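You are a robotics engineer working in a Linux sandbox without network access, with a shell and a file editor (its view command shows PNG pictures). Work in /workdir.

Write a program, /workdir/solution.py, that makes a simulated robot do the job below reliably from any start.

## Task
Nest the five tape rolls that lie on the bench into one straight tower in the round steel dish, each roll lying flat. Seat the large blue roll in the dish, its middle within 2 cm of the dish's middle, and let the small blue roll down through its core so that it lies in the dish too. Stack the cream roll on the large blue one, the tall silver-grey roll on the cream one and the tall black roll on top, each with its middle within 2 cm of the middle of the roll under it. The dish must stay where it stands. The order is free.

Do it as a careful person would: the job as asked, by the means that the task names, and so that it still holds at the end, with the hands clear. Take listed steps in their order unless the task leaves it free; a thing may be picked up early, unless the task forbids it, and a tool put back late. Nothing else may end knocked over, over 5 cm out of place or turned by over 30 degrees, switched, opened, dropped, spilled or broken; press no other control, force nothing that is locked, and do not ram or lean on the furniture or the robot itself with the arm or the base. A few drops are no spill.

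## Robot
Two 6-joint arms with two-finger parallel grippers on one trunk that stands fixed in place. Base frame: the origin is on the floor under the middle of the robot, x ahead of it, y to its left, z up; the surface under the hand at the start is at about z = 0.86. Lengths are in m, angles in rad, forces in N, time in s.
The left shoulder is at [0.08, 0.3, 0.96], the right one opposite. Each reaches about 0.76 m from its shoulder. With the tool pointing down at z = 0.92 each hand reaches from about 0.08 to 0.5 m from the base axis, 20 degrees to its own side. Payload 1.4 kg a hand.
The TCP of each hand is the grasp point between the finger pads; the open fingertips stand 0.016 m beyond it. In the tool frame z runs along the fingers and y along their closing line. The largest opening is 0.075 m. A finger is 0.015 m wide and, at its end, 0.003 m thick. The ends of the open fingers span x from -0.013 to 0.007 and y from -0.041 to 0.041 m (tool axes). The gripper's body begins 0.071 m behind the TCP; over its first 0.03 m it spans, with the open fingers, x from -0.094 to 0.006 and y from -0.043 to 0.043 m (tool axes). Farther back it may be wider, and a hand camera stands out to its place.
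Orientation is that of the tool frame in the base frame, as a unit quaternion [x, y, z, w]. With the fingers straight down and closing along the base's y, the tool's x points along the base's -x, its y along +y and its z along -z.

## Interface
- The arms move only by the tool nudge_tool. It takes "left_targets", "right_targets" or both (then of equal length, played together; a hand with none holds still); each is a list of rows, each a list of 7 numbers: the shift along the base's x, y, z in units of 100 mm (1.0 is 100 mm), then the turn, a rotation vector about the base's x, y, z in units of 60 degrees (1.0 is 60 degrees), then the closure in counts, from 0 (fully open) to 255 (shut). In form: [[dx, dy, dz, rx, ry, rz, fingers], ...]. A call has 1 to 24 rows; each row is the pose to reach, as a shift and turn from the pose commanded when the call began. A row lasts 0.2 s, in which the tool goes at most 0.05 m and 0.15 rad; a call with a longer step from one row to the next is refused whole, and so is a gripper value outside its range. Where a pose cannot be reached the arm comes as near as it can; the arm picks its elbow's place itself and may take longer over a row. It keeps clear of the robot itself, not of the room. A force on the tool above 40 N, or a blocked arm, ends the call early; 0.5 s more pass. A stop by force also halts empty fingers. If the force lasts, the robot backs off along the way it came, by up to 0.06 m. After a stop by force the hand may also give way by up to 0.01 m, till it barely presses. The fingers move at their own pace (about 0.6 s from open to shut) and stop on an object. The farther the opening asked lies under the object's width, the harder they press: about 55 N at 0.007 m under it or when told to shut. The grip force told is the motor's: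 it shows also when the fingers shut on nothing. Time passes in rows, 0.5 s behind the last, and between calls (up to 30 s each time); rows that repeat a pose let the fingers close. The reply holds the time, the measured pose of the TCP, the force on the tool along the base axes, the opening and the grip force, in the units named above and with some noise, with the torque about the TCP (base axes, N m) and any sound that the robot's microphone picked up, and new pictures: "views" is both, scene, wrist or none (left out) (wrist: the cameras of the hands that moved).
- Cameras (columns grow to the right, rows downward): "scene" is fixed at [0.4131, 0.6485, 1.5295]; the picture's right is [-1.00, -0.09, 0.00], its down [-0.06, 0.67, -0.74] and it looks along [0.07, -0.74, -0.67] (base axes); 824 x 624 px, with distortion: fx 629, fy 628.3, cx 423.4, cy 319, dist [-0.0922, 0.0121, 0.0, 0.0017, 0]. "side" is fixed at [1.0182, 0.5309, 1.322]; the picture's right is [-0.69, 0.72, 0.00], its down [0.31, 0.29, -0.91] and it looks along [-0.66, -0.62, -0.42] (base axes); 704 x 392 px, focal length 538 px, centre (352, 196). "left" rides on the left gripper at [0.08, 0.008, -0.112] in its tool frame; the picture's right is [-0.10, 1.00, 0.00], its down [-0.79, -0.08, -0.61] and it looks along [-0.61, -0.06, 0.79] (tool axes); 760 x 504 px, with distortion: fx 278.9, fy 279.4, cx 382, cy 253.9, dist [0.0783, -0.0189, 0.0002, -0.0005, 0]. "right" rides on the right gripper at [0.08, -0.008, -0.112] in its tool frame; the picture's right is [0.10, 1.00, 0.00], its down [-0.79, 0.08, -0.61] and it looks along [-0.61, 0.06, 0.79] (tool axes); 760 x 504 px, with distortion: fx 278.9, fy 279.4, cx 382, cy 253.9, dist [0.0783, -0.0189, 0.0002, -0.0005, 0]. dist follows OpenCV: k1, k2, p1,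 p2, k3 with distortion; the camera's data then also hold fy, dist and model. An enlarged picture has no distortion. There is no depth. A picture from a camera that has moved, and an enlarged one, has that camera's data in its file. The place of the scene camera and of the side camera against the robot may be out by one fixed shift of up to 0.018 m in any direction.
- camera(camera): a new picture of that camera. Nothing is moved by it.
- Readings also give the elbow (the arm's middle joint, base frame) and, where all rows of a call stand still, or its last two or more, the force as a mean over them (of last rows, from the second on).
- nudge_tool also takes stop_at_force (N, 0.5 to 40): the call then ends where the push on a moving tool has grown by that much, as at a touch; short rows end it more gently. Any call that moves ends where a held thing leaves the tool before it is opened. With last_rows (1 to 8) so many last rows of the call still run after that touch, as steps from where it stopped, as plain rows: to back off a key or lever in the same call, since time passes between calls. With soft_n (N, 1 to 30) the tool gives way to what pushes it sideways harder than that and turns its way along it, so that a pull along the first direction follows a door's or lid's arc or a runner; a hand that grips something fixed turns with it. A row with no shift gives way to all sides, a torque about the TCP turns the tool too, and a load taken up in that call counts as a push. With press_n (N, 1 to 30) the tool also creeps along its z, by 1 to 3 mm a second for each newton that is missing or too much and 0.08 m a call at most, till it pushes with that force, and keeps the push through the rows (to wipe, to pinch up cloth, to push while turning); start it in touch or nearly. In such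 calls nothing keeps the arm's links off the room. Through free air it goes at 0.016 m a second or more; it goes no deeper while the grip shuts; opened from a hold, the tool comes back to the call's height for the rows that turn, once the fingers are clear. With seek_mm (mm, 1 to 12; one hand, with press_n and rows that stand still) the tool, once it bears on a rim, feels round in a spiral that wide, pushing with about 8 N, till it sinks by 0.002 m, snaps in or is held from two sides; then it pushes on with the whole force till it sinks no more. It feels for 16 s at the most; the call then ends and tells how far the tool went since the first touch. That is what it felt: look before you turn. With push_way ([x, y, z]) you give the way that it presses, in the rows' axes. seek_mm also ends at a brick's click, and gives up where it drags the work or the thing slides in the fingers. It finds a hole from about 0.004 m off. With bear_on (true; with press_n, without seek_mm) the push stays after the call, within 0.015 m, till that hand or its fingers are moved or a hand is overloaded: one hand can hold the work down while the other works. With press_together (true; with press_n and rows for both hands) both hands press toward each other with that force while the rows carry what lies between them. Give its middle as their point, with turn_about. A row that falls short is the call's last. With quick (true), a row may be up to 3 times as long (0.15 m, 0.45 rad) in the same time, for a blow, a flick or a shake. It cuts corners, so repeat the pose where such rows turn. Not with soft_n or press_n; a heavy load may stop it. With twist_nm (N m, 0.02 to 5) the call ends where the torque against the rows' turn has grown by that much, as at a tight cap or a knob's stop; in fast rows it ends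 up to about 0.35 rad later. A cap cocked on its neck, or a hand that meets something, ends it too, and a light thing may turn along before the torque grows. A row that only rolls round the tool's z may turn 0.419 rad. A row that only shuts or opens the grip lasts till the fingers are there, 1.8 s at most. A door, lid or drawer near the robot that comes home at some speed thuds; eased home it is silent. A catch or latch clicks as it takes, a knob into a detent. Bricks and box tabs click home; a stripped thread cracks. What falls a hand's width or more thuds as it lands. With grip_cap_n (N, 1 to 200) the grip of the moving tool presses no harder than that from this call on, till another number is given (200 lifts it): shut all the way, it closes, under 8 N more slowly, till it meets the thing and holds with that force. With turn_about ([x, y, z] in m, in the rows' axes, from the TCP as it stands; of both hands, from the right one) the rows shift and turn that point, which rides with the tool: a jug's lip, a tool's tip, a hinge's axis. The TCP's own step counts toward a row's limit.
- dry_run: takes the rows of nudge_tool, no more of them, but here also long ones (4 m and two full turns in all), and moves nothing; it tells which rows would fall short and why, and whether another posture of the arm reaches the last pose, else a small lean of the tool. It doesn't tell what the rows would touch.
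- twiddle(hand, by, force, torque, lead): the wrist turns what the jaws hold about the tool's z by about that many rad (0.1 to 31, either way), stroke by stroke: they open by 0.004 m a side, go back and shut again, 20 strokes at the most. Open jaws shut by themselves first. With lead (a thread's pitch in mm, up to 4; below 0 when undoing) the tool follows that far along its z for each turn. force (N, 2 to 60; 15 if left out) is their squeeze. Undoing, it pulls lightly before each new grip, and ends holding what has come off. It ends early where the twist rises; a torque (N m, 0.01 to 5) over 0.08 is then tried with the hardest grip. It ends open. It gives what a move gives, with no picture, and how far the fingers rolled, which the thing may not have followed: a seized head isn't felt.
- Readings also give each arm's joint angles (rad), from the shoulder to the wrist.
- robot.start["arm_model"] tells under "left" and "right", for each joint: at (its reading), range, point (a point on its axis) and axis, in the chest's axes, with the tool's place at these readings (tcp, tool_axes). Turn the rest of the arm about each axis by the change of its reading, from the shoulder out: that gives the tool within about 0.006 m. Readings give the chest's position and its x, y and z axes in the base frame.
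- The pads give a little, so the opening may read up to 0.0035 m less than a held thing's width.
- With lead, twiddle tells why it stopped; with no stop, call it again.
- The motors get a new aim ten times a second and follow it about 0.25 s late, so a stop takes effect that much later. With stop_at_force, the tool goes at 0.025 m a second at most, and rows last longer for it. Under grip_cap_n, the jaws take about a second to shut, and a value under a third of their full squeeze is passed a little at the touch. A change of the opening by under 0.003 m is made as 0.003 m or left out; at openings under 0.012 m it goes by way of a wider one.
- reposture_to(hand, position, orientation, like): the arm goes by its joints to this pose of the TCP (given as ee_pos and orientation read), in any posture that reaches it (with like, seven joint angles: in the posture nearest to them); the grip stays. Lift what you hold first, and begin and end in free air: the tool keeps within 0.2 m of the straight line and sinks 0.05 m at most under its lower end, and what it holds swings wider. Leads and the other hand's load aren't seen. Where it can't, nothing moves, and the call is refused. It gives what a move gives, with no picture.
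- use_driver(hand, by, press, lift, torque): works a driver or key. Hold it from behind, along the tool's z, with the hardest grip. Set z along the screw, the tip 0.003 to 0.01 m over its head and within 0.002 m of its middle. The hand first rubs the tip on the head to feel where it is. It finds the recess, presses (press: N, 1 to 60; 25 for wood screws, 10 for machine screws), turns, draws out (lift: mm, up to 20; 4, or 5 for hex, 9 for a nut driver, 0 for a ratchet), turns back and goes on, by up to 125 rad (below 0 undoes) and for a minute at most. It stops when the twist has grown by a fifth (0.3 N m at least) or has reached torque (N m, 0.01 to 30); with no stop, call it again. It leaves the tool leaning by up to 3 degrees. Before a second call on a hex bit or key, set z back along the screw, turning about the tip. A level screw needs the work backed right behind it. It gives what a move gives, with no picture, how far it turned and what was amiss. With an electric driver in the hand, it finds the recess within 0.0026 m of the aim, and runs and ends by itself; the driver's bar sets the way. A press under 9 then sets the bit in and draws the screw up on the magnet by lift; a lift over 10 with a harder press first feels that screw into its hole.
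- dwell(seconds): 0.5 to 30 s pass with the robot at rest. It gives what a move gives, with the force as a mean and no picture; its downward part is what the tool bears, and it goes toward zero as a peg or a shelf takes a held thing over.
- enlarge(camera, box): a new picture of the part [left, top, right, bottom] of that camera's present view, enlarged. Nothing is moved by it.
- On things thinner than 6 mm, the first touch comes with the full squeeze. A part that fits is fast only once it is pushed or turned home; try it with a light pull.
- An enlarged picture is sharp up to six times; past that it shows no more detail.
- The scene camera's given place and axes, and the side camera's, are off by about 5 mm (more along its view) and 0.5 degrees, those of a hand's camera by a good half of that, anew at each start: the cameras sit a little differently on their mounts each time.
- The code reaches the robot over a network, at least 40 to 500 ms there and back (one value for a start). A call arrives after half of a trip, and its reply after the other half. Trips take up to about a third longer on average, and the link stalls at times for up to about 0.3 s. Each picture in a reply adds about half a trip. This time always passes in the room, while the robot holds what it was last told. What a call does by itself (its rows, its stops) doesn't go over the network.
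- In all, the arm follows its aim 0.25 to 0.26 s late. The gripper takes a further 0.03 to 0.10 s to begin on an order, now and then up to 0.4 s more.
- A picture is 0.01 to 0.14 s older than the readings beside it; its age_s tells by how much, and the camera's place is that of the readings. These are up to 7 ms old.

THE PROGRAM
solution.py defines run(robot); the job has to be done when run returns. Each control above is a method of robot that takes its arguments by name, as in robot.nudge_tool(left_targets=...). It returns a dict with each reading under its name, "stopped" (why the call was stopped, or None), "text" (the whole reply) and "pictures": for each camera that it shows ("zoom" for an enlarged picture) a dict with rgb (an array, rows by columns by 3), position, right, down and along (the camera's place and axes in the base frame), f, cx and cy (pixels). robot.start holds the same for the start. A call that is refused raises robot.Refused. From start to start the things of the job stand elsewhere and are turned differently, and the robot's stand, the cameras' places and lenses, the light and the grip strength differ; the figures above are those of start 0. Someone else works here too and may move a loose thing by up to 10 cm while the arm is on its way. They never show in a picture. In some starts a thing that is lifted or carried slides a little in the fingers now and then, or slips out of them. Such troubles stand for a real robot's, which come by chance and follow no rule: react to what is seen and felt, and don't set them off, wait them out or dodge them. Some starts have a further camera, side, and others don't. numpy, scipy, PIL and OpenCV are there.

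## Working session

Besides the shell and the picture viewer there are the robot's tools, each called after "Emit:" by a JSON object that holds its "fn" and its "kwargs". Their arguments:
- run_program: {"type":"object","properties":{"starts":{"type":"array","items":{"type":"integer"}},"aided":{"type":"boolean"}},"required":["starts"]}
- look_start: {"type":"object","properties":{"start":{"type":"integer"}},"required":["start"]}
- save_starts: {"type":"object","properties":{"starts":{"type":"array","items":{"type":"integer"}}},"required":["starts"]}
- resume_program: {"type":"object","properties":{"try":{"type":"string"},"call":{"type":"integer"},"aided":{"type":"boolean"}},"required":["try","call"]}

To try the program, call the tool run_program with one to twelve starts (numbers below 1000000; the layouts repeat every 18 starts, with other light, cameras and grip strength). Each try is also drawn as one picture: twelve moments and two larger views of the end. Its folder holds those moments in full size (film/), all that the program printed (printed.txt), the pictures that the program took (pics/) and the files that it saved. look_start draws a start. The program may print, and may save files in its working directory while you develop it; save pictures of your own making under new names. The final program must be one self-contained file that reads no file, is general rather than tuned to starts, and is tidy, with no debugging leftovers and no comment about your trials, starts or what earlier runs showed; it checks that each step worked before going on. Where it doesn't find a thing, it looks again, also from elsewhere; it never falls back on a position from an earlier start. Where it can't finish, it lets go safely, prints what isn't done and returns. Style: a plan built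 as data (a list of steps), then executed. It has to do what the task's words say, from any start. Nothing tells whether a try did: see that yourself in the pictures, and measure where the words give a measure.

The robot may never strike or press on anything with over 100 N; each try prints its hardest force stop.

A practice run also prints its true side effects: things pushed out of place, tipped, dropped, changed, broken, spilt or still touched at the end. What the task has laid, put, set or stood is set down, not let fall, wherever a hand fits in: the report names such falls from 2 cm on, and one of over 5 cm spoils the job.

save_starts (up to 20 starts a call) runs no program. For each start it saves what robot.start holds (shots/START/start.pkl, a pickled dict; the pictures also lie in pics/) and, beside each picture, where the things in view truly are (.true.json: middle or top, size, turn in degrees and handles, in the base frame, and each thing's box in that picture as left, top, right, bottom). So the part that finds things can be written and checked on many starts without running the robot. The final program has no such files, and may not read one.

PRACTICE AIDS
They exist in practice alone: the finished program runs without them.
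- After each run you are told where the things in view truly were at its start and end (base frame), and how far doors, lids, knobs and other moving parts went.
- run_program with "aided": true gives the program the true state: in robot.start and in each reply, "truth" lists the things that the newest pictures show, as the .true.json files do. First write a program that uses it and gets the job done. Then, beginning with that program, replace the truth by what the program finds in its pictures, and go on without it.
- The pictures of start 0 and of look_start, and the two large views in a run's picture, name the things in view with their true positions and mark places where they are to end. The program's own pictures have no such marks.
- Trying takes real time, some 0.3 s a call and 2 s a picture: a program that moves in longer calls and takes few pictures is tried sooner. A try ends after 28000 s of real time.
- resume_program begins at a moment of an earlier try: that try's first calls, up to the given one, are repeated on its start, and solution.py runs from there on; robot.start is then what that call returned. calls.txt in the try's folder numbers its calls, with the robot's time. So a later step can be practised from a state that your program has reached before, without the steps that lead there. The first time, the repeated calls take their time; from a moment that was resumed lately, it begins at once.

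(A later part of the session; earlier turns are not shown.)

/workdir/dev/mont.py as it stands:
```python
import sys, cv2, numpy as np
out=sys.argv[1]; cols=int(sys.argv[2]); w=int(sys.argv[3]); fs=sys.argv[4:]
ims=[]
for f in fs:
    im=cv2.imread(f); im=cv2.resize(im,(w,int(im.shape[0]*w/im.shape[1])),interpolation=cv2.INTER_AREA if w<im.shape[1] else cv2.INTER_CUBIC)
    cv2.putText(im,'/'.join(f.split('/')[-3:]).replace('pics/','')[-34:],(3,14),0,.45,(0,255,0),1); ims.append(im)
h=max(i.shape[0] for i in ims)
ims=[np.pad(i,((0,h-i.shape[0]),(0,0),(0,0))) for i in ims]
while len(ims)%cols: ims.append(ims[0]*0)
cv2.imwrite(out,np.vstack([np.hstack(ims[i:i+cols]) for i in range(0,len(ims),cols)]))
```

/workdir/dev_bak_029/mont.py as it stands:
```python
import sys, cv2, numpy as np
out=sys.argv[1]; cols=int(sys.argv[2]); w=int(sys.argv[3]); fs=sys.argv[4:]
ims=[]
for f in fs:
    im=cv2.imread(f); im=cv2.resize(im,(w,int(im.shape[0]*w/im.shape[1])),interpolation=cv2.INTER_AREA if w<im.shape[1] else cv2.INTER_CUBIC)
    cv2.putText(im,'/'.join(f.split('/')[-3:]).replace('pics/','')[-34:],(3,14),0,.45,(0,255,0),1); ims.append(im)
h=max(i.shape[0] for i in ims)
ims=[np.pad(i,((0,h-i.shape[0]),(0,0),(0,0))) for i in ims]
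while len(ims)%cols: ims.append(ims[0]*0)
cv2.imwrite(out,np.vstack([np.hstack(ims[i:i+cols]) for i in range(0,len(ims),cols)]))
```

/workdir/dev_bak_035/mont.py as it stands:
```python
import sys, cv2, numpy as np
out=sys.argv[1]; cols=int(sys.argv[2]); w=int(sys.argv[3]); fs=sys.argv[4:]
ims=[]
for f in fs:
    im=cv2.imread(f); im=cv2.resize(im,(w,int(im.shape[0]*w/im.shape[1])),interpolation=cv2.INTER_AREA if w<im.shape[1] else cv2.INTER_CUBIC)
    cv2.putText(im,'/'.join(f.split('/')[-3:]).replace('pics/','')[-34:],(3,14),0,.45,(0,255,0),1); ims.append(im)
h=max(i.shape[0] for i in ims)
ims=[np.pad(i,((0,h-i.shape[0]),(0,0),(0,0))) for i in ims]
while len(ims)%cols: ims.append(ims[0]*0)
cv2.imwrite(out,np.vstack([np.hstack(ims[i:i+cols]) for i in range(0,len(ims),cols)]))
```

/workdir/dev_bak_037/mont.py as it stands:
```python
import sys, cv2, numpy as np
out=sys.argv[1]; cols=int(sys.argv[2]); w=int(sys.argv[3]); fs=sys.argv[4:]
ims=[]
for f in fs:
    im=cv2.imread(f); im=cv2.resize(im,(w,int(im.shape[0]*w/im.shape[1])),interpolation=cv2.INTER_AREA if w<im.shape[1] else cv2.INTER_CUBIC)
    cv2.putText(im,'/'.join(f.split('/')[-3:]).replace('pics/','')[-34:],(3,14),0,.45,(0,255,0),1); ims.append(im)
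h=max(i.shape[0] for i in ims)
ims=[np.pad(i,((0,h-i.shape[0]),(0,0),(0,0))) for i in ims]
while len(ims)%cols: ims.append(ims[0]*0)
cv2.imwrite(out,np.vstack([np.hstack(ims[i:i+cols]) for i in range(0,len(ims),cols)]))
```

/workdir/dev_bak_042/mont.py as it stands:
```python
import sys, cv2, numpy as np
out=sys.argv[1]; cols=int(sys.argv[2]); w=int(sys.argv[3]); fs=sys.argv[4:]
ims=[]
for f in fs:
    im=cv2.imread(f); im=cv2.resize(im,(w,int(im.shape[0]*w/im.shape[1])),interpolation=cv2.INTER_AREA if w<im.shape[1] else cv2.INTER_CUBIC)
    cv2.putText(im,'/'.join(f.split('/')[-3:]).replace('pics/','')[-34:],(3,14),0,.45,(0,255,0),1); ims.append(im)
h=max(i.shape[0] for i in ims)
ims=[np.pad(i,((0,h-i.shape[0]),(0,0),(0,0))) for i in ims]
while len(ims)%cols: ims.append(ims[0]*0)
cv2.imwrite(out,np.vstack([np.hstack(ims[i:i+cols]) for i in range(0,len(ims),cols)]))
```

View /tmp/m.png

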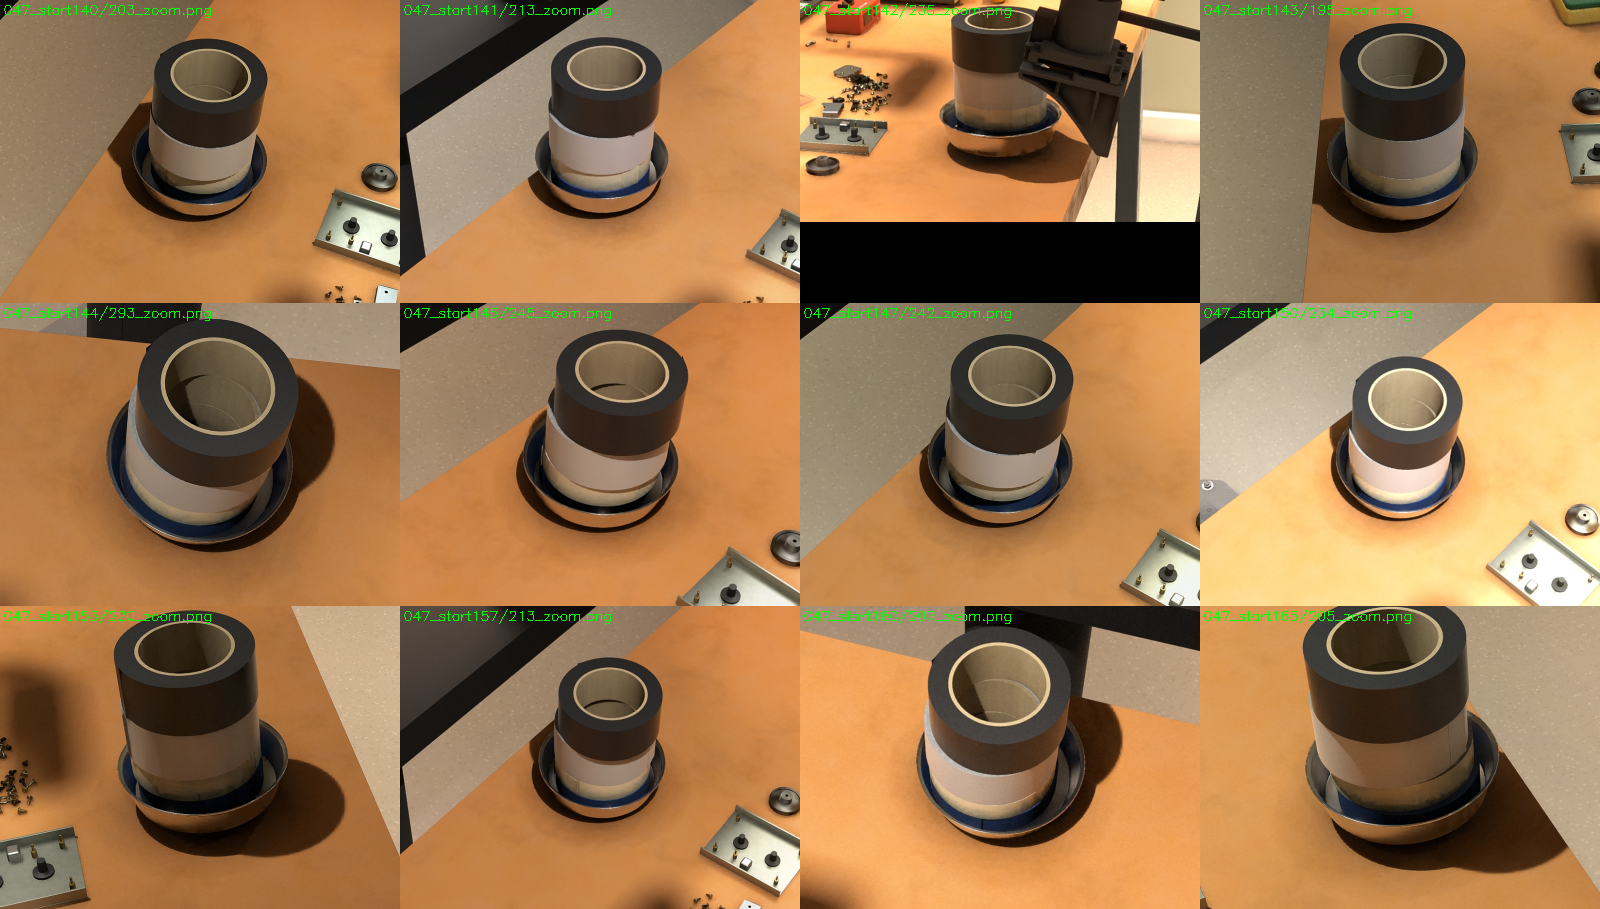

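```bash
cd /workdir; A=runs/047_start142/pics; B=runs/047_start147/pics; C=runs/047_start153/pics; python3 dev/mont.py /tmp/m.png 3 520 $A/146_left.png $A/156_left.png $A/184_left.png $B/048_right.png $B/054_scene.png $B/065_right.png $C/148_left.png $C/154_scene.png $C/162_left.png; cmp solution.py final_v5.py.txt && cmp solution.py runs/047_start165/solution.py && cmp solution.py runs/046_start128/solution.py && echo same; grep -n -i -E "open\(|truth|pickle|imwrite|debug|aided|start [0-9]|trial" solution.py; python3 - <<'E'
import ast,re
s=open('/workdir/solution.py').read()
t=ast.parse(s)
names={n.name for n in ast.walk(t) if isinstance(n,(ast.FunctionDef,ast.ClassDef))}
names|={x.id for n in t.body if isinstance(n,ast.Assign) for tg in n.targets for x in ast.walk(tg) if isinstance(x,ast.Name)}
names|={(a.asname or a.name) for n in t.body if isinstance(n,(ast.Import,ast.ImportFrom)) for a in n.names}
print('unused:',[n for n in names if len(re.findall(r'\b'+n+r'\b',s))<2])
E
```

```text
same
unused: ['__getitem__']
```

View /tmp/m.png

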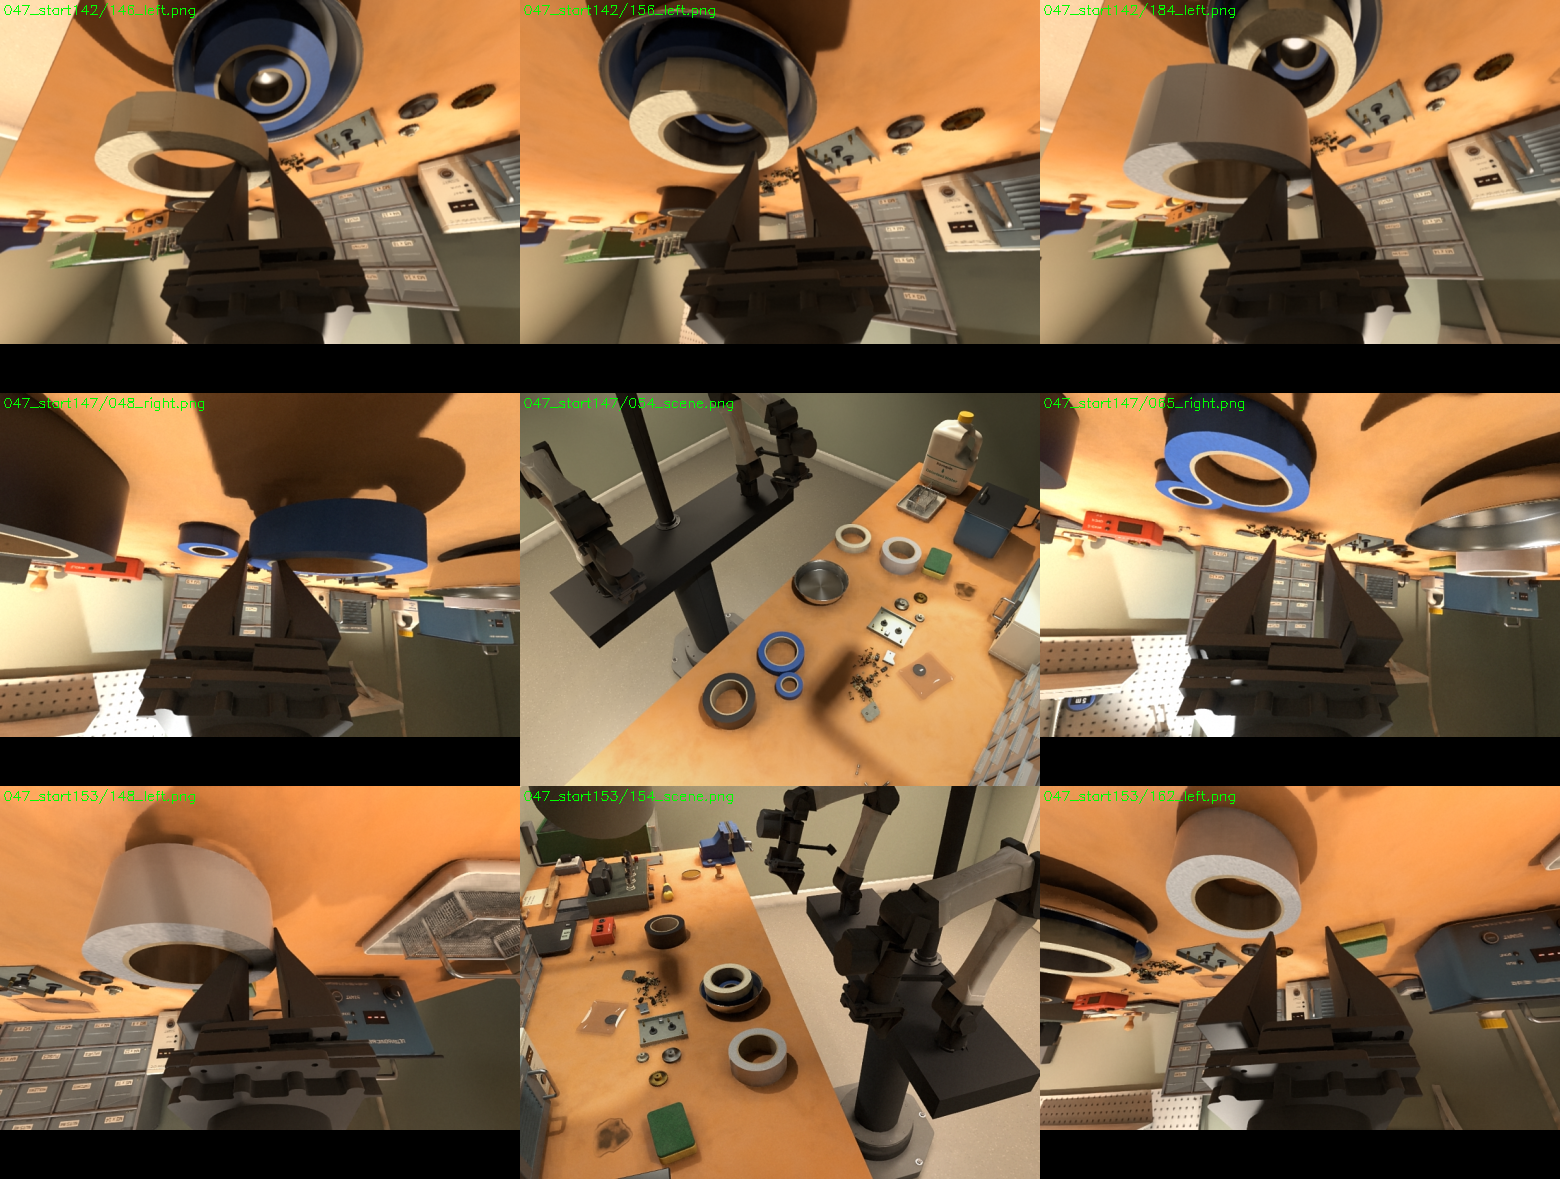

